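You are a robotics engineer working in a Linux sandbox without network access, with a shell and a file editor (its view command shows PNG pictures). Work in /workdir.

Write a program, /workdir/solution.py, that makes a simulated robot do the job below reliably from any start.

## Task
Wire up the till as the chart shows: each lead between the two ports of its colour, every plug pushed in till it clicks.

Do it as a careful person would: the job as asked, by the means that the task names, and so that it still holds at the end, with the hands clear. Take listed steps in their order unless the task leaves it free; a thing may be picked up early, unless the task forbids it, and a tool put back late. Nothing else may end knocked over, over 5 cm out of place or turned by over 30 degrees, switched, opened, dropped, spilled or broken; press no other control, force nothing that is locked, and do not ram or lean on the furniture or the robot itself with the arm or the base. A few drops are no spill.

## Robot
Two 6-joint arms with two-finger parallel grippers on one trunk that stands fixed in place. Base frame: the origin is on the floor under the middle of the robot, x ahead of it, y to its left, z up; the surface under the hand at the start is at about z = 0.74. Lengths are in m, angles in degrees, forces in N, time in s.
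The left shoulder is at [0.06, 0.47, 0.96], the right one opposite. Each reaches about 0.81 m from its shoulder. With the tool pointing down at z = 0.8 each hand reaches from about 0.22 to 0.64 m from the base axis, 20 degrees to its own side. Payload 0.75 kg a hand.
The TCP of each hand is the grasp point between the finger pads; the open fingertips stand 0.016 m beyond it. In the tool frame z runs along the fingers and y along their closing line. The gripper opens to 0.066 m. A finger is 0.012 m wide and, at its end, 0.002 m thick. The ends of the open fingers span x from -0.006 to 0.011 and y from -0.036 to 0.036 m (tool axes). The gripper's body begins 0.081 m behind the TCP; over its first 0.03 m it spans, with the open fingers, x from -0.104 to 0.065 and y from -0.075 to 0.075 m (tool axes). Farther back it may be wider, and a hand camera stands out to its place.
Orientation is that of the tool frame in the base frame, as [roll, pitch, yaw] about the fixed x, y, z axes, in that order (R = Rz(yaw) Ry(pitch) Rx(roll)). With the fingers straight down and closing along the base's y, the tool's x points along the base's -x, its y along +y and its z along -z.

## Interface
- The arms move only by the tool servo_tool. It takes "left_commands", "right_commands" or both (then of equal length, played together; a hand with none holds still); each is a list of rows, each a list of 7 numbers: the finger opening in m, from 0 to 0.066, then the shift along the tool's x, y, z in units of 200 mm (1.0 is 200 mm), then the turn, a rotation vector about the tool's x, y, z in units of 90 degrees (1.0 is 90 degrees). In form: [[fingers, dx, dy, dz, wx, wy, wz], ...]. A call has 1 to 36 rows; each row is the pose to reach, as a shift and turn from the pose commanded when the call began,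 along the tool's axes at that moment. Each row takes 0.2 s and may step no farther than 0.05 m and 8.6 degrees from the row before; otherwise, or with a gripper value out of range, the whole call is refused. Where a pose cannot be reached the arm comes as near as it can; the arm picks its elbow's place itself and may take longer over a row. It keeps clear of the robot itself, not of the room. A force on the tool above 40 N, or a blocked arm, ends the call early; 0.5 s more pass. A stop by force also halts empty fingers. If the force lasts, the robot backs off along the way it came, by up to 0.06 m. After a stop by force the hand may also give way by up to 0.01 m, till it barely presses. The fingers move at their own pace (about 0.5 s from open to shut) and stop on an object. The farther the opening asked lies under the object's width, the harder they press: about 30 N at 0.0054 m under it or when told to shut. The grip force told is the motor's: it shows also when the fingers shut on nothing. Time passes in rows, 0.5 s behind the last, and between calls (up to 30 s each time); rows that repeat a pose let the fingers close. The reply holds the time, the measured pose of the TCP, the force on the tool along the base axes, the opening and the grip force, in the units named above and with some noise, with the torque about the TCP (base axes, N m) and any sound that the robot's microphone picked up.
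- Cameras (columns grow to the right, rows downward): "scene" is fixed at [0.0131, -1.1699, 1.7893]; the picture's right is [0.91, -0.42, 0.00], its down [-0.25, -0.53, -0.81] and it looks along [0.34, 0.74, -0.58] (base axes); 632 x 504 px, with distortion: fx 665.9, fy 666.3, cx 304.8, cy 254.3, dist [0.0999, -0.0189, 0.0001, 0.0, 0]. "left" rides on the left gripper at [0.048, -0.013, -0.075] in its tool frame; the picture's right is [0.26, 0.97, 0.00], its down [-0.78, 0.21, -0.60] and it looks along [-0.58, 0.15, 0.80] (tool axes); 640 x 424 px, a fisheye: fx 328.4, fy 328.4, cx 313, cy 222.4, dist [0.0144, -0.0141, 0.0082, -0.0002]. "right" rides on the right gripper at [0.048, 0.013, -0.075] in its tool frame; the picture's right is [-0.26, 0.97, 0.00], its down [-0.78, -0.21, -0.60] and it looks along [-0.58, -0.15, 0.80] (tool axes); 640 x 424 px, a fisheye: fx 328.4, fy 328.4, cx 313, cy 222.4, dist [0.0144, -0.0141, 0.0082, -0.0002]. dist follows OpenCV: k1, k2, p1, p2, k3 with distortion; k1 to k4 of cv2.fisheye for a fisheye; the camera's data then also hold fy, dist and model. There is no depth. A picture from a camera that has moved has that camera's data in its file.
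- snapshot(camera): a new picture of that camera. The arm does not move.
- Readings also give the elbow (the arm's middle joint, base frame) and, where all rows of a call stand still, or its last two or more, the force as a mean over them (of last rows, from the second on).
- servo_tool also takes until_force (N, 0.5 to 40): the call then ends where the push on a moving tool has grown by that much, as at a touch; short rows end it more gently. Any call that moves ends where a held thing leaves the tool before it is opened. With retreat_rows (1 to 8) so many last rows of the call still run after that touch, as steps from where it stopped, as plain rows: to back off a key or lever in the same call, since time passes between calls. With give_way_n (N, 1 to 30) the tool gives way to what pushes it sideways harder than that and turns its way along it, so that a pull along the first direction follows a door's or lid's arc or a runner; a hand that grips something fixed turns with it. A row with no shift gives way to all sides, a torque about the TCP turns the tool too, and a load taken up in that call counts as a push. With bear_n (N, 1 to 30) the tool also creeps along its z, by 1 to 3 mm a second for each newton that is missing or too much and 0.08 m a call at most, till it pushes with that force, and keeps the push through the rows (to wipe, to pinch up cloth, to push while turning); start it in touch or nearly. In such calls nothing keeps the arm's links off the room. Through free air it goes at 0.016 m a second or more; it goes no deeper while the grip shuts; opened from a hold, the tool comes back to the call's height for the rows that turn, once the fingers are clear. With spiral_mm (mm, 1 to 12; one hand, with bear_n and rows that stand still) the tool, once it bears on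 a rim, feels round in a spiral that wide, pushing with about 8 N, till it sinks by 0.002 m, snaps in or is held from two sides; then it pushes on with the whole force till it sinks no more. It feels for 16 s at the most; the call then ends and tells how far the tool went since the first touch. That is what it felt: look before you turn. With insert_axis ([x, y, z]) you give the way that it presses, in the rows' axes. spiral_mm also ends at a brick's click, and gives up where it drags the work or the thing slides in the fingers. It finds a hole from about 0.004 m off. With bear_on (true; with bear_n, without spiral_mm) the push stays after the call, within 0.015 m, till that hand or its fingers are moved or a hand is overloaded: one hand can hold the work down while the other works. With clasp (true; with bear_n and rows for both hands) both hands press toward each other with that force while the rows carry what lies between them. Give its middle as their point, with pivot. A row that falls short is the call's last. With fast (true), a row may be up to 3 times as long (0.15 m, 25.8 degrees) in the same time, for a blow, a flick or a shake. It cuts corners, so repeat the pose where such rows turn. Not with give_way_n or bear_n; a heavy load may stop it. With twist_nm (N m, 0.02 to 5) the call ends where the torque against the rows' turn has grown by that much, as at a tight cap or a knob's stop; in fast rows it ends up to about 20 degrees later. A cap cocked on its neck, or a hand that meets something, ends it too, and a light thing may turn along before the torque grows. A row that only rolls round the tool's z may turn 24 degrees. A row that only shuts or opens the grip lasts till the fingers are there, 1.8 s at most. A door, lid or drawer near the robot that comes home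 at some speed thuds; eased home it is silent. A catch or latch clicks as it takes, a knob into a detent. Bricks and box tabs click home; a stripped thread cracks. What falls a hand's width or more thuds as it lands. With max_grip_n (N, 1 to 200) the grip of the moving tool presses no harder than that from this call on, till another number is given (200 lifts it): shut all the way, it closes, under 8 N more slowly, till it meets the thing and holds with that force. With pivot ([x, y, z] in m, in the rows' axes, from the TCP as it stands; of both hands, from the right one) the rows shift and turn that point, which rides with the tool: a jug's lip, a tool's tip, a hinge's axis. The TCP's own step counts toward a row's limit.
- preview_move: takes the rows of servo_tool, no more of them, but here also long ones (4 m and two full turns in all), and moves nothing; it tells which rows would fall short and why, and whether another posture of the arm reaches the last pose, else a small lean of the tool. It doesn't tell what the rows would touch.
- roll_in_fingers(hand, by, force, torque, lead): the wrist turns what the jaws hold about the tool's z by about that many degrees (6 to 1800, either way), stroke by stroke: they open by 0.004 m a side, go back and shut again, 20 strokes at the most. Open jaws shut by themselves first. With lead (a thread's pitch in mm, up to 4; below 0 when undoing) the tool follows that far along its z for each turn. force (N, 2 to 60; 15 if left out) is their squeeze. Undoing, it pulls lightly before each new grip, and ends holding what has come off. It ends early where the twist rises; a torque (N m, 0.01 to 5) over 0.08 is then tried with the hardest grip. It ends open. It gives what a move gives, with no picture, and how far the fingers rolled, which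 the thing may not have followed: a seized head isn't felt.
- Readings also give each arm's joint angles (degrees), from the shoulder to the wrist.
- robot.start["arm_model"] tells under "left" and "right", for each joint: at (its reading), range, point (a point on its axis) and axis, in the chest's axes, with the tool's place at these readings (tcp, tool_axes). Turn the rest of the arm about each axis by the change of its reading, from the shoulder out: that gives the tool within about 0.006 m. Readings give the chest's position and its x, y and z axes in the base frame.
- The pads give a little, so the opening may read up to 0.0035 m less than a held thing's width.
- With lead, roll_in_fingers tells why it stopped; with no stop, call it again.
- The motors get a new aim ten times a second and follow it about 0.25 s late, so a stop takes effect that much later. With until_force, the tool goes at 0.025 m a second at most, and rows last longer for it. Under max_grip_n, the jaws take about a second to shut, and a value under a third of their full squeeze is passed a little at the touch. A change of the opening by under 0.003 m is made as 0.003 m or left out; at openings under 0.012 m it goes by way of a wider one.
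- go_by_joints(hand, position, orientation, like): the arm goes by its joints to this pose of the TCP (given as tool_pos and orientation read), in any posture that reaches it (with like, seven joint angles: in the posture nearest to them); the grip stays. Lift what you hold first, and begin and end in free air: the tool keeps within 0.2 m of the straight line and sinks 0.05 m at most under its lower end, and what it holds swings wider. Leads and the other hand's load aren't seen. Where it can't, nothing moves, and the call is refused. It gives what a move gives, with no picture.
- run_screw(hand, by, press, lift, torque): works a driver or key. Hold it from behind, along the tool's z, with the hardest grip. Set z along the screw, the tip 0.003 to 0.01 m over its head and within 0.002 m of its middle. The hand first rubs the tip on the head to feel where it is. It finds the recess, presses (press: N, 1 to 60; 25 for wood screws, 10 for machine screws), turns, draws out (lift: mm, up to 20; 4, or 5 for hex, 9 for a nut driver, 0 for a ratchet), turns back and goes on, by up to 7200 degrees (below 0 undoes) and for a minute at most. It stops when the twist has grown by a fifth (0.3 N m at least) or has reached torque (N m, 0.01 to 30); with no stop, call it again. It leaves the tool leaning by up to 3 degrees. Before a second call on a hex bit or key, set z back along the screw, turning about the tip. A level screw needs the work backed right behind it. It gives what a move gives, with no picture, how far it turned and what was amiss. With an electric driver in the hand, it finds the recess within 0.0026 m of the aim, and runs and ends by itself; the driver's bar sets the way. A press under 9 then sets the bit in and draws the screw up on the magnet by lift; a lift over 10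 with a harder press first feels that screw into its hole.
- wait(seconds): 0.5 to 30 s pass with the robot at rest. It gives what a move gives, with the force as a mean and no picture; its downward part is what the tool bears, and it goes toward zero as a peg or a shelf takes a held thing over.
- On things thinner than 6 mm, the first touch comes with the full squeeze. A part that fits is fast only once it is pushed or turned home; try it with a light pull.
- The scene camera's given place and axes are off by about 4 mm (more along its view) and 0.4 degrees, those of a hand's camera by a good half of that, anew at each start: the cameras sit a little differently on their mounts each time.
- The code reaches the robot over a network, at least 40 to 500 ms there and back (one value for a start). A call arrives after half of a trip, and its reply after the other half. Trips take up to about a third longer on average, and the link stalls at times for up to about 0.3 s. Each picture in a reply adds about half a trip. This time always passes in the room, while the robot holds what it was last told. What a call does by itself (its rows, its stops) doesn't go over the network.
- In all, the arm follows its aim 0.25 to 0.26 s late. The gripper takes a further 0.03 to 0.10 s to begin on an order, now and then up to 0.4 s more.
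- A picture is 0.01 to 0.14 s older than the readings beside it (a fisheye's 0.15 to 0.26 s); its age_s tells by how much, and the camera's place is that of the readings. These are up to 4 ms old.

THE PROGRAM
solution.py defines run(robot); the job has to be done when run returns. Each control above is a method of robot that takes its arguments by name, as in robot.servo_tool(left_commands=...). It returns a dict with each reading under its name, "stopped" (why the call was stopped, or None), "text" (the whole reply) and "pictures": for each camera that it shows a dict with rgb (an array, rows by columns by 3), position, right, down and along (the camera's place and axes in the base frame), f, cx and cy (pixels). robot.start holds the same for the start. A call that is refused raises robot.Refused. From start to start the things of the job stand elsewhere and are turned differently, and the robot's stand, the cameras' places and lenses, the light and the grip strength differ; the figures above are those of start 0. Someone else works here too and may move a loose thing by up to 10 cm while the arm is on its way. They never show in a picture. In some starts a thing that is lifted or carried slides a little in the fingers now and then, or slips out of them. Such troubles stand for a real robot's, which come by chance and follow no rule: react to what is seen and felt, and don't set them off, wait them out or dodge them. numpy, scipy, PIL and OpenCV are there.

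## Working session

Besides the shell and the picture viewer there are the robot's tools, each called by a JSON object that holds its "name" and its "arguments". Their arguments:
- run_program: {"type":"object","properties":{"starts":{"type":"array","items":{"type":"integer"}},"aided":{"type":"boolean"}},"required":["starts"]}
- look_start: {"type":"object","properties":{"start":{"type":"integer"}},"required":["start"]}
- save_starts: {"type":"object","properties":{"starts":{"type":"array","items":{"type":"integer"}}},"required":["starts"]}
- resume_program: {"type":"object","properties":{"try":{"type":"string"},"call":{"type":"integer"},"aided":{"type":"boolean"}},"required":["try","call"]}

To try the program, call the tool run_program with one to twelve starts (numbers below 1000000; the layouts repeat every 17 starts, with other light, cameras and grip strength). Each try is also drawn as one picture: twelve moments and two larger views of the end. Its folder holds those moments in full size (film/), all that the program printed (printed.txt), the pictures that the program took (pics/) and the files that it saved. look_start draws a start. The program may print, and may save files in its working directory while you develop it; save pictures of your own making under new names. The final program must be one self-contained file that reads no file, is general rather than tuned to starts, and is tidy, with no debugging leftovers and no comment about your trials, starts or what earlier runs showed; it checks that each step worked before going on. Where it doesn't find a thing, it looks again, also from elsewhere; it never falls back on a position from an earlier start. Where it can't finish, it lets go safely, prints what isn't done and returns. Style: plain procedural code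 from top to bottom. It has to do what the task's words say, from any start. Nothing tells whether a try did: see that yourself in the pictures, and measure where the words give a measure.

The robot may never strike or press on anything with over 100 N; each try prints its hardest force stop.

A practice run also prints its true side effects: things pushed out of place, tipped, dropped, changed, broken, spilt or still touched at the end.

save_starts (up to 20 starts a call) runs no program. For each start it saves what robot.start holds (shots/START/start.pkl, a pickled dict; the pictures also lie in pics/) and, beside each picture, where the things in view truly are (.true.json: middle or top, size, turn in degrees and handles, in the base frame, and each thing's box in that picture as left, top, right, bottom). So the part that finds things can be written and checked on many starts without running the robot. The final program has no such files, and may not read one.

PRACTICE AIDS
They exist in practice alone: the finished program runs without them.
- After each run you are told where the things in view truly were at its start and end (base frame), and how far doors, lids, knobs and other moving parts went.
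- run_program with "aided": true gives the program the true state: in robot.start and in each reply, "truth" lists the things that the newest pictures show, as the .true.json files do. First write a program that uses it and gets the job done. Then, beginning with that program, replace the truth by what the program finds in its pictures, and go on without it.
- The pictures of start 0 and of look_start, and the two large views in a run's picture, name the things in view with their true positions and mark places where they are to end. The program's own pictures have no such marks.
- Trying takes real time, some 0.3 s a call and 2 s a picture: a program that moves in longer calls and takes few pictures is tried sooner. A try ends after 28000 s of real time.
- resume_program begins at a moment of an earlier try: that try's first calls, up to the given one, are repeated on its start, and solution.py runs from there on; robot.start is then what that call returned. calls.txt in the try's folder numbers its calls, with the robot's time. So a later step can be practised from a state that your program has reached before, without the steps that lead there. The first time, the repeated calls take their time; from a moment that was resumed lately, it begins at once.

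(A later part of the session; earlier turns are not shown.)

```bash
cd /workdir && cat src/e_plan.py src/g_main.py
```

```text
# ---------------------------------------------------------------- choosing grips and places

def tool_at_port(port, held, depth, off=(0.0, 0.0)):
    """The tool's pose with the held plug's tip this deep in the port; below zero it is before the face."""
    colour = port["colour"]
    return port_pose(port) @ frame((depth - BODY[colour][0] - TIP[colour], *off)) @ inverse(held)


def port_room(hand, port, held):
    """The joints' room in degrees while the held plug goes into the port; below zero it cannot be done."""
    home = tool_at_port(port, held, TIP[port["colour"]])
    if clearance(apply(home, hand_points(0.03)), obstacles()) < 0.003:
        return -1.0
    before, inside, beyond = (joint_room(readings_for(hand, tool_at_port(port, held, depth))) for depth in (-0.05, 0.015, 0.025))
    return min(before, inside, max(beyond, 0.1))


def held_as_planned(tilt):
    return inverse(frame(-tool_turn(0, tilt * RAD) @ PAD - [0.004, 0, 0], tool_turn(0, tilt * RAD)))


def grip_opening(plug, grip):
    width = 2 * BOOT[1] if grip["along"] == BY_BOOT else 2 * BODY[plug["colour"]][2 if plug["on_side"] else 1]
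    return width + grip["spare"]


def grasp_pose(plug, grip):
    """The tool's pose with the fingers on either side of the plug and their tips at the table."""
    yaw = heading(plug["pose"]) + np.pi * grip["reverse"]
    turn = tool_turn(yaw, grip["tilt"] * RAD, grip["lean"] * RAD)
    pose = frame(apply(plug["pose"], np.array([grip["along"], 0, 0])) - turn @ PAD, turn)
    under = plug["pose"][2, 3] - BODY[plug["colour"]][1 if plug["on_side"] else 2]
    floor = np.clip(under, TABLE_Z - 0.003, TABLE_Z + 0.001)
    up = rot_z(yaw) @ rot_x(grip["lean"] * RAD)[:, 2]
    return shifted(pose, up / up[2] * (floor - apply(pose, finger_points(grip_opening(plug, grip), 4))[:, 2].min()))


def grip_trouble(plug, grip):
    """What speaks against a grip where the plug lies: little room for the joints, or things under the fingers."""
    pose, opening = grasp_pose(plug, grip), grip_opening(plug, grip)
    room = min(joint_room(readings_for(grip["hand"], backed(pose, back))) for back in (0, 0.07))
    if room < 0:
        return np.inf
    points = np.vstack([hand_points(opening) - [0, 0, back] for back in (0, 0.015, 0.035, 0.07)])
    fixed = hand_room(grip["hand"], pose, points, obstacles())
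    if fixed < 0.003 or apply(pose, GRIPPER)[:, 2].min() < TABLE_Z + 0.008:
        return np.inf
    others = [plug_box(p["colour"], p["pose"]) for plugs in LOOSE.values() for p in plugs if gap(p["pose"], plug["pose"]) > 0.008]
    others += [(seated(port) @ frame((-0.04, 0, -0.003)), (0.015, 0.004, 0.005)) for port in PORTS if port["wired"]]
    loose = clearance(apply(pose, points), others) if others else 1.0
    across = np.linspace((opening - grip["spare"]) / 2 + 0.001, opening / 2 + 0.003, 5)
    swept = np.array([(x, side * y, 0.014) for x in np.linspace(-0.006, 0.012, 8) for y in across for side in (-1, 1)])
    cords = cords_at(apply(pose, swept))
    own = cords == COLOURS.index(plug["colour"]) + 1
    return (0.12 * max(0, 8 - room) + 150 * max(0, 0.01 - fixed) + 1200 * max(0, 0.003 - loose) + min(5, 40 * own.mean())
            + min(9, 70 * np.mean((cords > 0) & ~own)) + sum(2.5 * likeness(plug, grip, *miss) for miss in MISSES))


def likeness(plug, grip, missed_pose, missed_grip):
    """How much a grip resembles one that has failed."""
    if gap(plug["pose"], missed_pose) > 0.02:
        return 0.0
    return np.mean([grip[key] == missed_grip[key] for key in ("hand", "tilt", "lean", "reverse", "along")]) ** 3


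def port_cost(plug, port):
    """A lead stays uncrossed if its left plug goes to its left port."""
    ports = empty_ports(plug["colour"])
    others = [p for p in LOOSE[plug["colour"]] if gap(p["pose"], plug["pose"]) > 0.008]
    if len(ports) < 2 or not others:
        return 0.0
    is_left = rot_z(heading(plug["pose"]))[:, 1] @ (plug["pose"] - others[0]["pose"])[:3, 3] > 0
    return 0.0 if is_left == (port is ports[0]) else 1.0


def choose_grip(plug, hands=HANDS):
    """The best grip for a plug: one that takes it straight to a port, or else one to lay it somewhere better."""
    leans, alongs, grips = (0, 10, -10, 20, -20, 30, -30, 38, -38, 44, -44), (-0.004, -0.009, 0.003, 0.009, BY_BOOT), []
    if "only cord" in plug:
        leans, alongs = leans[:3], alongs[-1:]
    for hand in hands:
        for tilt in (25, 20, 30, 15, 35, 10, 40, 45, 0, -10, -20):
            ways = [(port_cost(plug, port) + 0.12 * max(0, 8 - room), port) for port in empty_ports(plug["colour"])
                    for room in [port_room(hand, port, held_as_planned(tilt))] if room > 0 and tilt >= 10 and not plug["on_side"]]
            way_cost, port = min(ways, key=lambda way: way[0], default=(0, None))
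            for lean, reverse, along, spare in itertools.product(leans, (False, True), alongs, (0.014, 0.008)):
                direct = port is not None and abs(lean) <= 20 and not reverse and abs(along + 0.003) < 0.007
                cost = way_cost + 0.02 * abs(tilt - 25) if direct else 3.5 + 0.02 * abs(tilt - (0 if plug["on_side"] else 15))
                cost += 0.07 * abs(lean) + 0.5 * reverse + 70 * abs(along + 0.004) + 0.5 * ((spare < 0.01) != (abs(lean) > 15))
                grips.append({"hand": hand, "tilt": tilt, "lean": lean, "reverse": reverse, "along": along, "spare": spare,
                              "port": port if direct else None, "cost": cost})
    best = None
    for grip in sorted(grips, key=lambda grip: grip["cost"]):
        if best and grip["cost"] >= best["cost"]:
            break
        grip["cost"] += grip_trouble(plug, grip)
        if grip["cost"] < (best["cost"] if best else np.inf):
            best = grip
    return best


def cord_stretches(colour, end):
    """Straight stretches of a colour's cord, each as the plug whose boot it might be, pointing toward the lead's end."""
    cells = GRID[(CORDS == COLOURS.index(colour) + 1) & (GRID[..., 0] < min(face[0, 3] for face in FACES.values()) - 0.04)]
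    stretches = []
    for cell in cells[::4]:
        around = cells[np.linalg.norm(cells - cell, axis=1) < 0.015, :2]
        spreads, axes = np.linalg.eigh(np.cov(around.T, bias=True))
        way = axes[:, 1] * np.sign(axes[:, 1] @ (end - cell)[:2])
        pose = lying_plug(colour, *around.mean(axis=0), np.arctan2(way[1], way[0]), False) @ frame((-BY_BOOT, 0, -0.001))
        if spreads[0] < 0.0025 ** 2 and spreads[1] > 0.006 ** 2 and all(gap(pose, other["pose"]) > 0.01 for other in stretches):
            stretches.append({"colour": colour, "on_side": False, "pose": pose, "only cord": True})
    return stretches


def cord_end(colour):
    """Where the loose plug of a lead lies; of a hidden one, the spot where most of its colour shows."""
    if LOOSE[colour]:
        return LOOSE[colour][0]["pose"][:3, 3]
    free = GRID[..., 0] < min(face[0, 3] for face in FACES.values()) - 0.04
    return GRID.reshape(-1, 3)[ndimage.uniform_filter(np.float32((CORDS == COLOURS.index(colour) + 1) & free), 9).argmax()]


def tool_at_rest(colour, held, spot, roll):
    """The tool's pose with the held plug at a spot (x, y, heading), rolled, and it or the gripper just on the table."""
    pose = frame([spot[0], spot[1], TABLE_Z], rot_z(spot[2]) @ rot_x(roll)) @ inverse(held)
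    lowest = min(apply(pose, finger_points(0.02))[:, 2].min(), apply(pose, GRIPPER)[:, 2].min() - 0.008,
                 apply(pose @ held, plug_points(colour)[0])[:, 2].min())
    return shifted(pose, (0, 0, TABLE_Z + 0.0005 - lowest))


def choose_rest(hand, colour, held, on_side, port):
    """Where to lay the held plug so that a hand can take it to a port: the tool's pose there."""
    ports = [port] if port else empty_ports(colour)
    takers = [(h, tilt) for p in ports for h in HANDS for tilt in (15, 25, 35) if port_room(h, p, held_as_planned(tilt)) > 3]
    others = [p for plugs in LOOSE.values() for p in plugs]
    boxes, points, here = obstacles(others), hand_points(0.035), true_tool(hand) @ held
    own = (CORDS == COLOURS.index(colour) + 1) & (len(empty_ports(colour)) < 2)
    space = ndimage.distance_transform_edt((CORDS == 0) | own) * CELL
    yaws, spots = np.r_[-135, -90, -60:61:20, 90, 135, 180] * RAD, []
    for x, y, yaw in itertools.product(np.arange(0.27, 0.48, 0.02), np.arange(-0.4, 0.36, 0.02), yaws):
        plug = lying_plug(colour, x, y, yaw, False)
        axis = apply(plug, np.array([[a, 0, 0] for a in (-0.04, -0.02, 0, 0.02)]))
        cells = np.round((axis[:, :2] - GRID[0, 0, :2]) / CELL).astype(int)
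        cost = 100 * max(0, 0.035 - space[cells[:, 0], cells[:, 1]].min()) + 4 * gap(plug, here) + 15 * max(0, 0.32 - x)
        cost += 0.5 * np.arccos(np.clip(plug[:3, 0] @ here[:3, 0], -1, 1)) + 80 * overreach(colour, plug, 0.04)
        cost += 4 * (abs(yaw) > 65 * RAD) + 1.5 * sum(gap(plug, rest) < 0.035 for laid, rest in RESTS if laid == colour)
        spots.append((cost, (x, y, yaw), plug, axis))
    best = (np.inf, None)
    for cost, spot, plug, axis in sorted(spots, key=lambda s: s[0]):
        if cost >= best[0]:
            break
        cost += 80 * max(0, 0.045 - clearance(axis, boxes)) + 60 * max(0, 0.07 - clearance(axis, device_boxes()))
        if cost >= best[0]:
            continue
        rooms = [min(joint_room(readings_for(h, plug @ frame(turn=rot_z(swerve)) @ inverse(held_as_planned(tilt))))
                     for swerve in (-0.6, 0.6)) for h, tilt in takers]
        cost += 0.3 * np.clip(12 - max(rooms, default=0), 0, 20)
        for roll in (48 * RAD, -48 * RAD) if on_side else (0.0,):
            pose = tool_at_rest(colour, held, spot, roll + on_side * np.sign(here[2, 1]) * np.pi / 2)
            visits = [pose, backed(pose, 0.03), backed(pose, 0.07), shifted(pose, (0, 0, 0.025)), shifted(pose, (0, 0, 0.05))]
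            if cost < best[0] and all(joint_room(readings_for(hand, visit)) > 2 and hand_room(hand, visit, points, boxes) > 0.008
                                      for visit in visits):
                best = (cost, pose)
    return best[1]


def choose_hold(hand):
    """The tool's pose with its fingertips on the printer's lid, clear of the other hand. None if there is no room."""
    boxes, points, side, best = obstacles(), hand_points(0.004), SIDE[hand], (0.015, None)
    for spot, yaw, tilt, roll in itertools.product(((0.1, 0.02), (0.075, 0.03), (0.06, 0.042)), range(0, 91, 10),
                                                   (10, 25, 40, 50, 60), range(-90, 91, 30)):
        place = apply(FACES["printer"], np.array([spot[0], spot[1] * side, DEVICES["printer"]["boxes"][1][3] - PORT_Z]))
        pose = backed(frame(place, tool_turn(-side * yaw * RAD, tilt * RAD) @ rot_z(roll * RAD)), 0.016)
        room = 0.01 + 0.003 * min(joint_room(readings_for(hand, shifted(pose, (0, 0, up)))) for up in (0.04, -0.03))
        if room > best[0]:
            room = min(room, clearance(apply(pose, GRIPPER), boxes), arm_room(hand, apply(pose, points)), 0.05)
            best = max(best, (room, pose), key=lambda hold: hold[0])
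    return best[1]


# ---------------------------------------------------------------- the job

def urgency(plug):
    """A plug that lies close to a device or to the deck is best taken before other leads get in the way."""
    place = plug["pose"][:3, 3]
    return np.clip(150 * (0.09 - clearance(place[None], device_boxes())), 0, 6) + np.clip(200 * (DECK[0] + 0.07 - place[0]), 0, 9)


def next_plug(robot, rounds):
    """The plug to take next, and the grip for it: easy ones first, and a lead that is begun before the others."""
    open_colours = [colour for colour in COLOURS if empty_ports(colour)]
    ranks = {colour: 2.5 * len(empty_ports(colour)) + 0.5 * ORDER.index(colour) + 2 * max(0, rounds[colour] - 4)
             for colour in open_colours}
    first = min(ranks, key=ranks.get)
    if not LOOSE[first]:
        rounds[first] += 1
        search(robot, first)
    plugs = [plug for colour in open_colours for plug in LOOSE[colour] if sum(gap(plug["pose"], pose) < 0.02 for pose, _ in MISSES) < 4]
    choices = [(ranks[plug["colour"]] + grip["cost"] - urgency(plug), plug, grip) for plug in plugs
               for grip in [choose_grip(plug)] if grip and grip["cost"] < 9 + rounds[plug["colour"]]]
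    if not LOOSE[first] or not choices:
        rounds[first] += 1
        tug(robot, first)
        raise RuntimeError(f"the {first} lead had to be moved first")
    return min(choices, key=lambda choice: choice[0])[1:]


def empty_hands(robot):
    """After a mishap: a plug that is still held is laid down, and both hands come up clear of things."""
    for hand, arm in ARM.items():
        if arm["load"] and arm["width"] < 0.003:
            arm["load"] = None
        if true_tool(hand)[2, 3] < 0.8:
            ease_off(robot, hand)
            if not arm["load"] and arm["opening"] == 0:
                set_fingers(robot, hand, arm["width"] + 0.012)
            if arm["load"]:
                go_straight(robot, hand, shifted(true_tool(hand), -0.03 * (true_tool(hand) @ arm["load"]["pose"])[:3, 0]))
            draw_back(robot, hand, 0.045)
        if arm["load"]:
            lay_down(robot, hand)
        arm["opening"] = max(arm["opening"], 0.03)


def wire_up(robot):
    rounds = dict.fromkeys(COLOURS, 0)
    for _ in range(40):
        try:
            empty_hands(robot)
            if all(port["wired"] for port in PORTS):
                inspect(robot)
            if all(port["wired"] for port in PORTS) or any(port["tries"] > 10 for port in PORTS):
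                return
            for port in PORTS:
                if port["lost"]:
                    find_again(robot, port)
            plug, grip = next_plug(robot, rounds)
            rounds[plug["colour"]] += 1
            pick(robot, plug, grip)
            for port in ports_in_reach(grip["hand"])[:1]:
                plug_in(robot, grip["hand"], port)
        except (RuntimeError, robot.Refused) as trouble:
            print(f"Trying again: {trouble}.")


def job(robot):
    for hand in HANDS:
        set_up_arm(robot.start, hand)
    try:
        survey(robot)
        wire_up(robot)
    except (RuntimeError, robot.Refused) as trouble:
        print(f"Giving up: {trouble}.")
    try:
        empty_hands(robot)
        for hand in HANDS:
            take_turn(robot, hand)
    except (RuntimeError, robot.Refused) as trouble:
        print(f"The hands could not be cleared: {trouble}.")
    for port in PORTS:
        if not port["wired"]:
            print(f"Not done: the {port['colour']} port of the {port['device']} has no plug.")
```

```bash
cd /workdir && cat src/f_act.py
```

```text
# ---------------------------------------------------------------- looking for things

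def view_from(robot, hand, place):
    take_turn(robot, hand)
    travel(robot, hand, post(hand, *place))
    return look(robot, hand)


def survey(robot):
    """Looks over the table with both hands' cameras, learns the arms' errors and finds the devices and the plugs."""
    views = []
    for places in (POSTS[:6], POSTS[6:]):
        views += [view_from(robot, hand, place) for hand in HANDS[::-1] for place in places]
        marks = calibrate(views)
        if place_devices(marks, views):
            for view in views:
                take_in(view)
            find_snags(views)
            return
    raise RuntimeError("the eight ports were not all found")


def search(robot, colour):
    """Looks from one post after another, near the colour's cord first, till one of its loose plugs shows."""
    cord = GRID[CORDS == COLOURS.index(colour) + 1]
    middle = np.median(cord, axis=0) if len(cord) else np.zeros(3)
    for hand, place in sorted(itertools.product(HANDS, POSTS), key=lambda p: gap(post(p[0], *p[1]), frame(middle))):
        take_in(view_from(robot, hand, place))
        if LOOSE[colour]:
            return


def forget(plug):
    LOOSE[plug["colour"]] = [p for p in LOOSE[plug["colour"]] if gap(p["pose"], plug["pose"]) > 0.013]


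def posts_before(pose):
    """The nearer hand, and the posts from which it can look at this spot on a device's face."""
    hand = min(HANDS, key=lambda hand: gap(pose, frame(ARM[hand]["shoulder"])))
    x, y = pose[:2, 3] * [1, SIDE[hand]]
    near = [(max(x - back, 0.3), y + aside, 0.88, 0, 35) for back in (0.12, 0.17) for aside in (0, 0.06, -0.06)]
    return hand, [place for place in near if joint_room(readings_for(hand, post(hand, *place))) > 0] + POSTS


def find_again(robot, port):
    """Looks at a device from before it, and then from the posts, till its port shows."""
    hand, places = posts_before(port_pose(port))
    for place in places:
        take_in(view_from(robot, hand, place))
        if not port["lost"]:
            return
    port["lost"] = False
    raise RuntimeError(f"the {port['colour']} port of the {port['device']} was not found again")


def inspect(robot):
    """Looks at every port with the fingers wide open, so that a plug that has come out again is noticed."""
    for port in PORTS:
        hand, places = posts_before(port_pose(port))
        ARM[hand]["opening"] = 0.066
        take_in(view_from(robot, hand, places[0]))


def sight(robot, hand, plug, swerve):
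    """The plug as a new picture shows it, if it has not moved far or turned by more than so many degrees."""
    view, colour = look(robot, hand), plug["colour"]
    near = [p for p in take_in(view) if p["colour"] == colour and gap(p["pose"], plug["pose"]) < 0.02]
    seen = [p for p in near if p["pose"][:3, 0] @ plug["pose"][:3, 0] >= np.cos(swerve * RAD)]
    if seen:
        return min(seen, key=lambda p: gap(p["pose"], plug["pose"]))
    pose, rim = fit(view, colour, plug_rim, plug["pose"], (0.003, 0.003, 0.003, 3, 3, 3), (10, 7, 4, 3, 2, 1.5))
    if rim > 0.045 and plug_look(view, colour, pose)[0] > 0.55:
        return dict(plug, pose=pose)
    if not near:
        forget(plug)
    raise RuntimeError(f"the {colour} plug is not where it was")


def squared(held, on_side):
    """A plug's pose in the tool's frame as shut fingers leave it: in the middle, with its sides along the pads."""
    pitch = np.arctan2(held[2, 0], -held[0, 0])
    return frame(held[:3, 3] * [1, 0, 1], tool_turn(0, pitch).T @ rot_x(on_side * np.pi / 2 + (held[0, 0] > 0) * np.pi))


def without(view, colour, doubtful):
    """The view less these points of a colour's outline."""
    return dict(view, edges={colour: [part[~doubtful] for part in view["edges"][colour]]})


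def off_finger(view, colour, side):
    """How many pixels each point of a colour's outline lies off that finger's edge, toward the other finger."""
    hand = view["hand"]
    ends = apply(inverse(view["camera"]) @ true_tool(hand, view["joints"]), (FINGER_EDGE + [0, ARM[hand]["width"] / 2, 0]) * [1, side, 1])
    return view["edges"][colour][0] @ unit(np.cross(*ends)) * -side * view["lens"]["f"]


def check_load(view):
    """Measures how the held plug sits in the fingers. False if the picture does not show that clearly."""
    arm = ARM[view["hand"]]
    load, tool, fits = arm["load"], true_tool(view["hand"], view["joints"]), []
    colour, near = load["colour"], np.sign(arm["mount"][1, 3])
    if arm["width"] < 0.014:
        view = without(view, colour, off_finger(view, colour, near) < MARGIN)
    spread = np.array([0.003, 0.002, 0.003, 0.5, 5, 0.5])[[0, 2, 1, 3, 5, 4] if load["on_side"] else range(6)]
    for pitch, x, z in itertools.product((0, -12, 12, -25, 25, -40, 40), (0, -0.004, 0.004), (0, 0.004, -0.004)):
        slid = frame(PAD + [x, 0, z], rot_y(pitch * RAD)) @ frame(-PAD) @ squared(load["pose"], load["on_side"])
        pose, rim = fit(view, colour, plug_rim, tool @ slid, spread)
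        body, boot, _ = plug_look(view, colour, pose)
        fits.append((rim + 0.03 * body + 0.02 * boot, pose))
        if fits[0][0] > 0.095:
            break
    merit, pose = max(fits, key=lambda f: f[0])
    if merit > 0.075:
        load["pose"] = inverse(tool) @ pose
    return merit > 0.075


def check_port(view, port):
    """Measures where the port is, by the part of its rim that neither the fingers nor the held plug cut off.
    False if the picture does not show it near its place."""
    colour, fits = port["colour"], []
    camera = inverse(true_tool(view["hand"], view["joints"]) @ ARM[view["hand"]]["load"]["pose"]) @ view["camera"]
    hidden = plug_rim(colour, camera[:3, 3], view["edges"][colour][0] @ camera[:3, :3].T)[0] < 0.0012
    view = without(view, colour, hidden | (np.minimum(off_finger(view, colour, 1), off_finger(view, colour, -1)) < MARGIN))
    for x, y in itertools.product((0, 0.006, -0.006), (0, 0.004, -0.004, 0.008, -0.008)):
        guess = port_pose(port) @ frame((x, y, 0))
        fits.append(fit(view, colour, plate_rim, guess, (0.005, 0.005, 0.001, 0.3, 0.3, 1)))
        if fits[0][1] > 0.06:
            break
    pose, rim = max(fits, key=lambda f: f[1])
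    if rim > 0.035:
        sight_line = (pose - view["camera"])[:3, 3]
        note_port(port, shifted(pose, 0.5 * sight_line * (PORT_Z - pose[2, 3]) / min(sight_line[2], -0.04)))
    return rim > 0.035


def caught_cord(low, high):
    """Whether another lead's cord has come up with the fingers: it shows beside them before and after lifting, as thick as ever."""
    hand = high["hand"]
    tips = to_pixels(high["lens"], apply(inverse(high["camera"]) @ true_tool(hand, high["joints"]), PAD))
    near = cv2.circle(np.zeros(high["wood"].shape, np.uint8), np.int32(tips).tolist(), 90, 1, -1) > 0
    return any((near & ndimage.binary_dilation(low["mask"][colour], iterations=8) & (ndimage.distance_transform_edt(mask) > 6)).any()
               for colour, mask in high["mask"].items() if colour != ARM[hand]["load"]["colour"])


# ---------------------------------------------------------------- handling a plug

def lift(robot, plug, grip, widths):
    """Shuts the fingers on a plug or a cord and lifts it. Gives the picture from up there.
    What is not within these widths, or brings another lead with it, is left on the table."""
    hand, pose = grip["hand"], grasp_pose(plug, grip)
    arm = ARM[hand]
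    go_straight(robot, hand, backed(pose, 0.012), backed(pose, 0.004), step=0.006)
    set_down(robot, hand, pose)
    set_fingers(robot, hand, 0.0)
    if widths[0] < arm["width"] < widths[1]:
        pose, low = true_tool(hand), look(robot, hand)
        arm["load"] = {"colour": plug["colour"], "on_side": plug["on_side"], "port": grip["port"], "firm": False,
                       "pose": squared(inverse(pose) @ plug["pose"], plug["on_side"])}
        points, boxes = hand_points(arm["width"]), obstacles()
        rises = [shifted(backed(pose, back), (0, 0, 0.055 + back * pose[2, 2])) for back in (0, 0.03, 0.06)]
        go_straight(robot, hand, max(rises, key=lambda rise: min(0.005, *(hand_room(hand, stop, points, boxes)
                                                                           for stop in between(pose, rise, 0.015, 1)))))
        high = look(robot, hand)
        if arm["width"] < widths[0]:
            arm["load"] = None
            raise RuntimeError(f"the {plug['colour']} lead slipped out of the fingers")
        if not caught_cord(low, high):
            return high
        go_straight(robot, hand, shifted(pose, (0, 0, 0.004)), step=0.012)
    let_go(robot, hand, max(arm["width"] + 0.008, grip_opening(plug, grip)))
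    raise RuntimeError(f"the fingers did not shut on the {plug['colour']} lead alone")


def pick(robot, plug, grip):
    """Takes the plug off the table; the arm's load then tells how it is held."""
    hand, colour = grip["hand"], plug["colour"]
    arm = ARM[hand]
    MISSES.append((plug["pose"], grip))
    take_turn(robot, hand)
    arm["opening"] = grip_opening(plug, grip)
    travel(robot, hand, backed(grasp_pose(plug, grip), 0.07))
    plug = sight(robot, hand, plug, 180)
    planned = MISSES.pop()[1]
    grip = choose_grip(plug, [hand])
    MISSES.append((plug["pose"], grip or planned))
    if grip is None or grip["cost"] > planned["cost"] + 5:
        raise RuntimeError(f"the {hand} hand cannot take the {colour} plug well")
    arm["opening"] = grip_opening(plug, grip)
    if abs(frame_twist(inverse(true_tool(hand)) @ backed(grasp_pose(plug, grip), 0.07)) / np.repeat([0.015, 0.2], 3)).max() > 1:
        travel(robot, hand, backed(grasp_pose(plug, grip), 0.07))
    go_straight(robot, hand, backed(grasp_pose(plug, grip), 0.022))
    plug = sight(robot, hand, plug, 20)
    view = lift(robot, plug, grip, (0.003, 2 * BODY[colour][1] + 0.005))
    MISSES.pop()
    forget(plug)
    load = arm["load"]
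    flat, edgewise = (abs(arm["width"] + 0.001 - 2 * half) < 0.0018 for half in BODY[colour][1:])
    if flat or edgewise:
        load["on_side"], load["pose"] = not flat, squared(load["pose"], not flat)
    load["firm"] = check_load(view) and (flat or edgewise)


def let_go(robot, hand, opening):
    """Opens the fingers, draws them back and looks at what they have left."""
    ease_off(robot, hand)
    ARM[hand]["load"] = None
    set_fingers(robot, hand, opening)
    draw_back(robot, hand, 0.065)
    view = look(robot, hand)
    take_in(view)
    return view


def lay_down(robot, hand):
    """Lays the held plug flat on the table, where it is easy to take to its port."""
    arm = ARM[hand]
    load = arm["load"]
    rest = choose_rest(hand, load["colour"], load["pose"], load["on_side"], load["port"])
    if rest is None:
        raise RuntimeError(f"there is no place to lay the {load['colour']} plug")
    RESTS.append((load["colour"], rest @ load["pose"]))
    travel(robot, hand, shifted(rest, (0, 0, 0.045)))
    try:
        go_straight(robot, hand, shifted(rest, (0, 0, 0.005)), step=0.012)
        set_down(robot, hand, shifted(rest, (0, 0, 0.001)))
    finally:
        let_go(robot, hand, max(arm["width"], 2 * BODY[load["colour"]][1]) + 0.012)


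def tug(robot, colour):
    """Takes a lead by its cord, so that a plug that is hidden or hard to take can be drawn into the open."""
    end = cord_end(colour)
    choices = [(grip["cost"] + 40 * abs(gap(stretch["pose"], frame(end)) - 0.035), stretch, grip)
               for stretch in cord_stretches(colour, end) for grip in [choose_grip(stretch)] if grip]
    if not choices:
        LOOSE[colour].clear()
        raise RuntimeError(f"the {colour} lead cannot be taken")
    _, stretch, grip = min(choices, key=lambda choice: choice[0])
    hand = grip["hand"]
    MISSES.append((stretch["pose"], grip))
    take_turn(robot, hand)
    ARM[hand]["opening"] = 0.05
    travel(robot, hand, backed(grasp_pose(stretch, grip), 0.07))
    take_in(look(robot, hand))
    seen = [other for other in cord_stretches(colour, apply(stretch["pose"], np.array([0.1, 0, 0])))
            if gap(other["pose"], stretch["pose"]) < 0.012]
    if not seen:
        raise RuntimeError(f"the {colour} cord is not where it was")
    ARM[hand]["opening"] = grip_opening(stretch, grip)
    lift(robot, min(seen, key=lambda other: gap(other["pose"], stretch["pose"])), grip, (0.0008, 0.011))
    LOOSE[colour].clear()
    lay_down(robot, hand)


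def ports_in_reach(hand):
    """The empty ports that the held plug can go into, held as it is; the one it is meant for comes first."""
    load = ARM[hand]["load"]
    shallow = apply(inverse(load["pose"]), finger_points(0, 4))[:, 2].min() > 0.002
    if not load["firm"] or load["on_side"] or shallow or load["pose"][0, 0] > -0.55 or load["pose"][2, 0] < 0.05:
        return []
    ports = [port for port in empty_ports(load["colour"]) if port_room(hand, port, load["pose"]) > -1
             and (port is load["port"] or not overreach(load["colour"], seated(port)))]
    return sorted(ports, key=lambda port: port is not load["port"])


def held_tip(hand):
    """Where the held plug's tip is in the tool's frame."""
    load = ARM[hand]["load"]
    return apply(load["pose"], np.array([BODY[load["colour"]][0] + TIP[load["colour"]], 0, 0]))


def tip_in_port(hand, port):
    return apply(inverse(port_pose(port)) @ true_tool(hand), held_tip(hand))


def line_up(robot, hand, port, off):
    """Brings the plug up before the port, measuring both anew on the way. False if it has to be taken anew."""
    load = ARM[hand]["load"]
    travel(robot, hand, tool_at_port(port, load["pose"], -0.062, off + [0, 0.008]))
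    for depth, above in ((-0.042, 0.004), (-0.026, 0.002)):
        go_straight(robot, hand, tool_at_port(port, load["pose"], depth, off + [0, above]), step=0.008)
        view = look(robot, hand)
        load["firm"] = check_load(view)
        if not any(other is port for other in ports_in_reach(hand)):
            return False
        if not check_port(view, port):
            port["lost"] = True
            raise RuntimeError(f"the {port['colour']} port of the {port['device']} is not where it was")
    return True


def creep(robot, hand, port, shift):
    """Moves the aim by a shift along the port's axes.
    The shoulder and the elbow have much play, so they only ever turn the way that leads into the port."""
    arm, axes = ARM[hand], port_pose(port)[:3, :3]
    step, inward = (readings_for(hand, shifted(true_tool(hand), axes @ s)) - arm["joints"] for s in (shift, [0.001, 0, 0]))
    way = np.r_[np.sign(step[0]) if abs(step[0]) > 0.05 * RAD else arm["way"][0], np.sign(inward[1:3]), arm["way"][3:]]
    step[1:3] *= step[1:3] * way[1:3] > 0
    step += 0.6 * (way != arm["way"]) * way * (LAG[1] - LAG[0])
    arm["way"] = way
    step_aim(robot, hand, step)


def touch(robot, hand, port, off):
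    """Creeps along the port's axis by sight till the tip meets something."""
    arm = ARM[hand]
    free = [arm["force"]]
    while len(free) < 15 and (tip := tip_in_port(hand, port))[0] < -0.004:
        creep(robot, hand, port, [np.clip(-0.4 * tip[0], 0.002, 0.005), *0.6 * (off - tip[1:])])
        free.append(arm["force"])
    for _ in range(14):
        tip = tip_in_port(hand, port)
        if (np.median(free[-4:], axis=0) - arm["force"]) @ port_pose(port)[:3, 0] > 1.2 or tip[0] > 0.005:
            return
        creep(robot, hand, port, [0.001, *0.4 * (off - tip[1:])])


def clicked():
    """Whether a plug has been heard to snap home, and not to pop out again."""
    sounds = " ".join(HEARD)
    return sounds.rfind("snap") > sounds.rfind("pop")


def press(robot, hand, port, wiggle, rises, spare=0.0, way=0.022):
    """Works the plug in with a wiggle, which takes much less force than a plain push, and for this way (m) at the most.
    Round by round the push grows by these rises (N), or else by what is spare while the plug makes little headway.
    True if the plug has entered but is not home yet."""
    arm, inward = ARM[hand], port_pose(port)[:3, 0]
    first = depth = tip_in_port(hand, port)[0]
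    moved = sag = 0.0
    for count, rise in enumerate(rises):
        extra = min(1.2, spare) if moved < 0.0005 and not rise else 0.0
        spare -= extra
        sag, sagged = max(0, -0.0015 - tip_in_port(hand, port)[2]), sag
        shift = inward * moved + [0, 0, 2.3 * sag - 2 * sagged]
        step = readings_for(hand, shifted(true_tool(hand), shift)) - arm["joints"]
        step += (rise + extra) * inward @ jacobian(hand, held_tip(hand)) / STIFFNESS
        aim = pose_for(hand, joints_for(hand, arm["aim"]) + step)
        send(robot, hand, [aim @ frame(turn=rot_z(angle)) for angle in wiggle] + [aim] * 2)
        moved = max(0, tip_in_port(hand, port)[0] - depth)
        depth += moved
        entered = depth > 0.005 or depth - first > 0.003
        if clicked() or depth - first > way or count >= 4 and not entered:
            break
    return entered and not clicked()


def press_home(robot, hand, port):
    """Presses till the click. The printer is light, so for a hard push the other hand holds it down, if there is room for that."""
    helper, light = other_hand(hand), port["device"] == "printer"
    hold = choose_hold(helper) if light else None
    if hold is None:
        wide = light and port["tries"] % 2 == 0
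        press(robot, hand, port, WIDE_WIGGLE if wide else WIGGLE, (3, 2) + (0,) * 22, DEVICES[port["device"]]["push"] - 5,
              0.027 if wide else TIP[port["colour"]] + 0.007)
    elif press(robot, hand, port, WIGGLE, (3, 2, 0, 0, 0), way=TIP[port["colour"]]):
        ARM[helper]["opening"] = 0.004
        travel(robot, helper, shifted(hold, (0, 0, 0.04)))
        try:
            go_straight(robot, helper, shifted(hold, (0, 0, -0.004)), step=0.008)
            step_aim(robot, helper, np.array([0, 0, -14]) @ jacobian(helper, PAD) / STIFFNESS)
            press(robot, hand, port, FINE_WIGGLE, (4, 4, 2, 2, 0, 2, 0, 0), way=0.012)
            ease_off(robot, hand)
        finally:
            ease_off(robot, helper)
            go_straight(robot, helper, shifted(hold, (0, 0, 0.04)))
            take_turn(robot, hand)


def pull_out(robot, hand, port):
    here, outward = true_tool(hand), -port_pose(port)[:3, 0]
    angles = np.tile(WIGGLE, 2 if tip_in_port(hand, port)[0] > 0.005 else 0)
    wiggles = [shifted(here, outward * 0.0003 * k) @ frame(turn=rot_z(angle)) for k, angle in enumerate(angles)]
    go_straight(robot, hand, *wiggles, shifted(here, outward * 0.04), step=0.005)


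def plug_in(robot, hand, port):
    """Puts the held plug into the port, or backs away with it if that fails."""
    arm = ARM[hand]
    for _ in range(4):
        off = np.array(AIM_OFFSETS[port["tries"] % len(AIM_OFFSETS)])
        if not line_up(robot, hand, port, off):
            return
        port["tries"] += 1
        HEARD.clear()
        touch(robot, hand, port, off)
        try:
            press_home(robot, hand, port)
        except RuntimeError as trouble:
            print(f"The push was cut short: {trouble}.")
        ease_off(robot, hand)
        if clicked():
            port["wired"] = True
            let_go(robot, hand, arm["width"] + 0.011)
            return
        pull_out(robot, hand, port)
```

```bash
cd /workdir && cat dev/trace.py dev/full.py dev/build.sh dev/e28.py dev/rec.py dev/x.py; cat dev/t58.py; cat dev/t59.py
```

```text
# ---- development only: tracing
def state(): return copy.deepcopy(dict(ARM=ARM,FACES=FACES,PORTS=PORTS,LOOSE=LOOSE,MISSES=MISSES,SNAGS=SNAGS,RESTS=RESTS))
_keep=Rec.keep
def _keep2(s,name,kw,r):
    d=_keep(s,name,kw,r); d.pop('arm'); d['state']=state()
    for p in d['pictures'].values():
        if 'rgb' in p: p['png']=cv2.imencode('.png',np.ascontiguousarray(p.pop('rgb')))[1]
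    if name=='snapshot': d['cords']=np.uint8(CORDS)
    if r.get('stopped') or 'reach' in r.get('text','') or r.get('heard'): print(f'   [{len(LOG)}] !! stopped={r.get("stopped")} heard={r.get("heard")}',[l for l in r['text'].split('\n') if 'reach' in l or 'measured one' in l][:2])
    return d
Rec.keep=_keep2
def gs(g): return None if g is None else f"{g['hand']} t{g['tilt']} l{g['lean']} {'REV ' if g['reverse'] else ''}a{g['along']*1000:.0f} s{g['spare']*1000:.0f} -> {g['port'] and g['port']['device']} {g['cost']:.1f}"
def ps(p): return f"{p['colour']}{' SIDE' if p['on_side'] else ''} {pp(p['pose'])}"
def hs(hand):
    l=ARM[hand]['load']
    return None if not l else f"{(l['pose'][:3,3]*1000).round(1)} tilt {np.degrees(np.arctan2(l['pose'][2,0],-l['pose'][0,0])):.1f} side {l['on_side']} firm {l['firm']} w {ARM[hand]['width']}"
def now(): return [d['time_s'] for d in LOG if 'time_s' in d][-1]
def truth(key):
    for d in LOG[::-1]:
        if d['pictures']: return [(t['centre'],t.get('yaw'),t.get('tilt')) for t in d.get('truth',[]) if key in t['name']]
def trace(name,before=None,after=None):
    f=globals()[name]
    def g(*a,**k):
        if before: print(f'[{len(LOG)-1}] t={now()} {name}',before(*a,**k))
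        r=f(*a,**k)
        if after: print(f'[{len(LOG)-1}]    {name} ->',after(r,*a,**k))
        return r
    globals()[name]=g
def errs(): return ' | '.join(f"{h} {(e[:6]/RAD).round(1)} {(e[6:9]*1000).round(1)} {(e[9:12]/RAD).round(2)} {(e[12:15]*1000).round(1)} {(e[15:]/RAD).round(2)}" for h in HANDS for e in [ARM[h]['errors']])
trace('survey',None,lambda r,*a: errs()+'\n'+'\n'.join(f'      {n} {pp(f)}' for n,f in FACES.items())+'\n'+'\n'.join('      '+ps(p) for v in LOOSE.values() for p in v))
trace('search',lambda r,c:c)
trace('pick',lambda r,p,g:ps(p)+' '+gs(g),lambda x,r,p,g:hs(g['hand']))
trace('find_again',lambda r,p:p['device']+pp(port_pose(p)),lambda x,r,p:pp(port_pose(p)))
trace('sight',None,lambda x,r,h,p,s:f"{ps(x)} rim {x['rim']:.3f} {truth(p['colour']+' plug') or ''}")
trace('grasp_pose') if 0 else None
trace('check_load',None,lambda x,v:f"{x} {hs(v['hand'])}")
trace('check_port',None,lambda x,v,p:f"{x} {pp(port_pose(p))} tip {(tip_in_port(v['hand'],p)*1000).round(1) if ARM[v['hand']]['load'] else ''}")
trace('lay_down',lambda r,h:hs(h),lambda x,r,h:[ps(p) for v in LOOSE.values() for p in v])
trace('plug_in',lambda r,h,p:f"{h} {p['device']} {p['colour']} room {port_room(h,p,ARM[h]['load']['pose']):.0f}",lambda x,r,h,p:p['wired'])
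_touch=touch; _press=press; _creep=creep; FREE=[0]
def tr(key,near):
    T=[t for d in LOG[::-1] if d['pictures'] for t in d.get('truth',[]) if key in t['name']][:2 if 'plug' in key else 1]
    if not T: return None
    t=min(T,key=lambda t:np.linalg.norm(t['centre']-near)); return t['centre'],t['yaw']+90,t['tilt'],t['foot_top_z']
def rel(port):
    p=tr(port['colour']+' plug',port_pose(port)[:3,3]); d=tr(port['device'],port_pose(port)[:3,3])
    if not p or not d: return '?'
    R=rot_z(d[1]*RAD); half={'printer':0.09,'scale':0.1,'till':0.1,'cash drawer':0.142}[port['device']]; v=(np.array(p[0])-d[0])@R
    return f"TRUE depth {1000*(v[0]+half+0.015+0.005+TIP[port['colour']]/2):.1f} y {1000*(v[1]-port['offset']):.1f} z {p[0][2]} plug yaw {p[1]} tilt {p[2]} dev {d[0][:2]} {d[1]}"
def spy(f,name,robot,hand,port,*a):
    global send
    rec=[]; ax=port_pose(port)[:3,:3]; old=send; F0=[]; lead0=joints_for(hand,ARM[hand]['aim'])-ARM[hand]['joints']
    def n(*b,**k):
        old(*b,**k); t=tip_in_port(hand,port); arm=ARM[hand]
        if name=='TOUCH':
            if t[0]<-0.003 or not F0: F0.append(arm['force']); FREE[0]=np.median(F0[-4:],axis=0)
            rec[:]=['%.1f,%.1f,%.1f'%tuple(t*1000)+'(%.1f)'%((FREE[0]-arm['force'])@ax[:,0])]
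        else:
            F=np.linalg.solve(jacobian(hand,held_tip(hand))[:,:3].T,(STIFFNESS*(joints_for(hand,arm['aim'])-arm['joints']-lead0))[:3])@ax
            rec.append('%.1f(%.0f)'%(t[0]*1000,t[2]*1000)); rec_last[:]=[(t*1000).round(1),((FREE[0]-arm['force'])@ax).round(0),round(np.linalg.norm(arm['force']))]
    rec_last=[]; send=n; r=None
    try: r=f(robot,hand,port,*a)
    finally: send=old; print(f'[{len(LOG)-1}]    {name}',port['device'],port['colour'],hand,' '.join(rec).replace('-0,','0,'),*rec_last,'=>',clicked())
    return r
_note=note_port
def note_port(port,pose):
    if gap(port_pose(port),pose)>0.006: print(f'[{len(LOG)-1}]    MOVED',port['device'],port['colour'],pp(port_pose(port)),'->',pp(pose))
    _note(port,pose)
def touch(robot,hand,port,off): return spy(_touch,'TOUCH',robot,hand,port,off)
def press(robot,hand,port,*a):
    r=spy(_press,'PRESS',robot,hand,port,*a)
    if 'truth' in LOG[0]:
        listen(robot.snapshot(camera=hand)); print('         ',rel(port))
    return r
def restore(path,call):
    L=pickle.load(open(path+'/log.pkl','rb')); S=L[call+1]['state']
    ARM.update(S['ARM']); FACES.update(S['FACES']); LOOSE.update(S['LOOSE']); SNAGS.update(S.get('SNAGS',{})); RESTS[:]=S.get('RESTS',[]); MISSES[:]=S['MISSES']; PORTS[:]=S['PORTS']; [p.setdefault('lost',False) for p in PORTS]
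    CORDS[:]=[d['cords'] for d in L[:call+2] if 'cords' in d][-1]
_send=send
def send(*a,**k):
    if len(LOG)>CAP: raise SystemError('budget')
    return _send(*a,**k)
CAP=900
trace('tug',lambda r,c:c,lambda x,r,c:[ps(p) for p in LOOSE[c]])
trace('inspect',None,lambda x,r:[p['wired'] for p in PORTS])
def main(robot): job(robot)
trace('caught_cord',None,lambda x,*a:x)
trace('find_snags',None,lambda x,*a:{c:s for c,s in SNAGS.items() if s})
#!/bin/bash
# dev/build.sh experiment
cd /workdir; cat src/[a-h]_*.py dev/rec.py dev/trace.py dev/x.py dev/$1.py > solution.py; python -m py_compile solution.py && wc -l solution.py
def pop():
    L=open('/workdir/dev/queue.txt').read().strip().split('\n'); open('/workdir/dev/queue.txt','w').write('\n'.join(L[1:])+'\n'); print('VARIANT',L[0]); return eval('dict('+L[0]+')')
def main(robot):
    V=pop(); restore('/workdir/runs/'+V.get('run','045_start13'),V.get('call',440)); hand=V.get('hand','right'); port=[p for p in PORTS if (p['device'],p['colour'])==V.get('port',('printer','blue'))][0]; a=ARM[hand]
    HEARD.clear(); axes=port_pose(port)[:3,:3]; inward=axes[:,0]; helper=other_hand(hand)
    if V.get('brace',14):
        hold=choose_hold(helper); ARM[helper]["opening"] = 0.004
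        travel(robot, helper, shifted(hold, (0, 0, 0.04)))
        go_straight(robot, helper, shifted(hold, (0, 0, -0.004)), step=0.008)
        step_aim(robot, helper, np.array([0, 0, -V.get('brace',14)]) @ jacobian(helper, PAD) / STIFFNESS)
    def row(tag):
        listen(robot.snapshot(camera=hand)); r=rel(port).split()
        print(tag,*(tip_in_port(hand,port)*1000).round(1),'| d',r[2],'yaw',r[9],'tilt',r[11],r[13][3:-1],r[15],'F',a['force'].round(0))
    first=tip_in_port(hand,port); depth=first[0]; moved=0; push=0
    for k,target in enumerate(V['push']):
        more=target-push; push=target
        step = readings_for(hand, shifted(true_tool(hand), axes@[moved,0,0])) - a["joints"]
        aim = pose_for(hand, joints_for(hand, a["aim"]) + step + (axes@[more,0,0]) @ jacobian(hand, held_tip(hand)) / STIFFNESS)
        A=np.resize(V.get('amp',5.5),30)[k]*RAD; pat=V.get('pat',[0.4,1,-0.4,-1]*8)
        send(robot,hand,[aim@frame(turn=rot_z(A*x)) for x in pat]+[aim]*2)
        moved = max(0, tip_in_port(hand, port)[0] - depth); depth+=moved
        row(f'P{push}')
        if clicked(): print('CLICK'); break
        if depth>0.028 or np.linalg.norm(a['force'])>36: break
# ---- development only
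import pickle, time, copy, traceback
np.set_printoptions(precision=4,suppress=True,linewidth=200)
LOG=[]
class Rec:
    def __init__(s,robot):
        s.r=robot; s.start=robot.start; s.Refused=robot.Refused; s.n=0
        LOG.append(s.keep('start',{},robot.start))
    def keep(s,name,kw,r):
        d=dict(r); d['pictures']={c:dict(p) for c,p in r.get('pictures',{}).items()}; d['call']=name; d['kw']=kw; d['arm']=copy.deepcopy(ARM); return d
    def __getattr__(s,name):
        def f(**kw):
            r=getattr(s.r,name)(**kw); s.n+=1; LOG.append(s.keep(name,kw,r)); return r
        return f
def dump(): pickle.dump(LOG,open('log.pkl','wb'))
def extra(r): return [l for l in r['text'].split('\n') if l.split(':')[0] not in r or 'reach' in l or 'heard' in l or 'went' in l or 'stopped' in l]
def show(tag,r,h,ref=None):
    T=true_tool(h); a=ARM[h]
    e='' if ref is None else (frame_twist(inverse(ref)@T)*[1e3,1e3,1e3,1/RAD,1/RAD,1/RAD]).round(1)
    print(f'[{len(LOG)-1}]',tag,h,'t',r['time_s'],(T[:3,3]*1000).round(1),e,'dq',((a['joints']-joints_for(h,a['aim']))/RAD).round(2),'F',r.get(h+'_mean force',r[h+'_ft_force']),'w',r[h+'_gripper_width'],r[h+'_gripper_force'],r['stopped'],extra(r))
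def pp(T): return f"{(T[:3,3]*1000).round(1)} {Rotation.from_matrix(T[:3,:3]).as_euler('xyz',degrees=True).round(1)}"
def run(robot):
    try: main(Rec(robot))
    except Exception: traceback.print_exc(file=__import__('sys').stdout)
    dump()

exec(open('dev/an.py').read())
def ridge(mask):
    thick = ndimage.distance_transform_edt(mask)
    return (thick > 4.9) & (thick > ndimage.maximum_filter(thick, 3) - 0.6) & (ndimage.maximum_filter(thick, 25) < 11)
def score(low,high):
    hand = high["hand"]
    tips = to_pixels(high["lens"], apply(inverse(high["camera"]) @ true_tool(hand, high["joints"]), PAD))
    near = cv2.circle(np.zeros(high["wood"].shape, np.uint8), np.int32(tips).tolist(), 75, 1, -1) > 0
    return {c:int((near & ndimage.binary_dilation(ridge(low["mask"][c]), iterations=12) & ridge(m)).sum()) for c,m in high["mask"].items() if c != ARM[hand]["load"]["colour"]}
ims=[]
import re
for run in sys.argv[1:]:
    L=load(run); txt=open(glob.glob(f'runs/{run}*/printed.txt')[0]).read()
    for m in re.finditer(r'\[(\d+)\]\s+caught_cord -> (\w+)',txt):
        i=int(m.group(1)); j=max(k for k in range(i) if L[k]['call']=='snapshot')
        low,_=getview(L,j); high,rgb=getview(L,i); s=score(low,high)
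        if m.group(2)=='True' or max(s.values()):
            print(run,i,m.group(2),{c:v for c,v in s.items() if v},ARM[high['hand']]['load']['colour'],ARM[high['hand']]['width'])
            im=np.ascontiguousarray(np.uint8(255*(rgb[40:280,190:430,::-1]/255.)**0.75)); cv2.putText(im,f'{run[9:]} {i} s{max(s.values())}',(3,15),0,0.5,(255,255,255),2); ims.append(im)
sheet(ims,c=8)
exec(open('dev/an.py').read())
from scipy.sparse.csgraph import dijkstra
for run in sys.argv[1:]:
    L=load(run); i=next(i for i,d in enumerate(L) if len(d.get('state',{}).get('FACES',{}))==4 and d['call']=='snapshot'); at(L,i)
    out=[]
    for c in COLOURS:
        cells=GRID[::2,::2][CORDS[::2,::2]==COLOURS.index(c)+1]
        if len(LOOSE[c])<2: continue
        P=np.vstack([[apply(p['pose'],np.array([-0.025,0,0])) for p in LOOSE[c]],cells])[:,:2]
        d=cdist(P,P); g=dijkstra(d*(1+(d/0.02)**2),indices=0)
        out.append((c,round(g[1],2),len(cells)))
    print(run,out)
```

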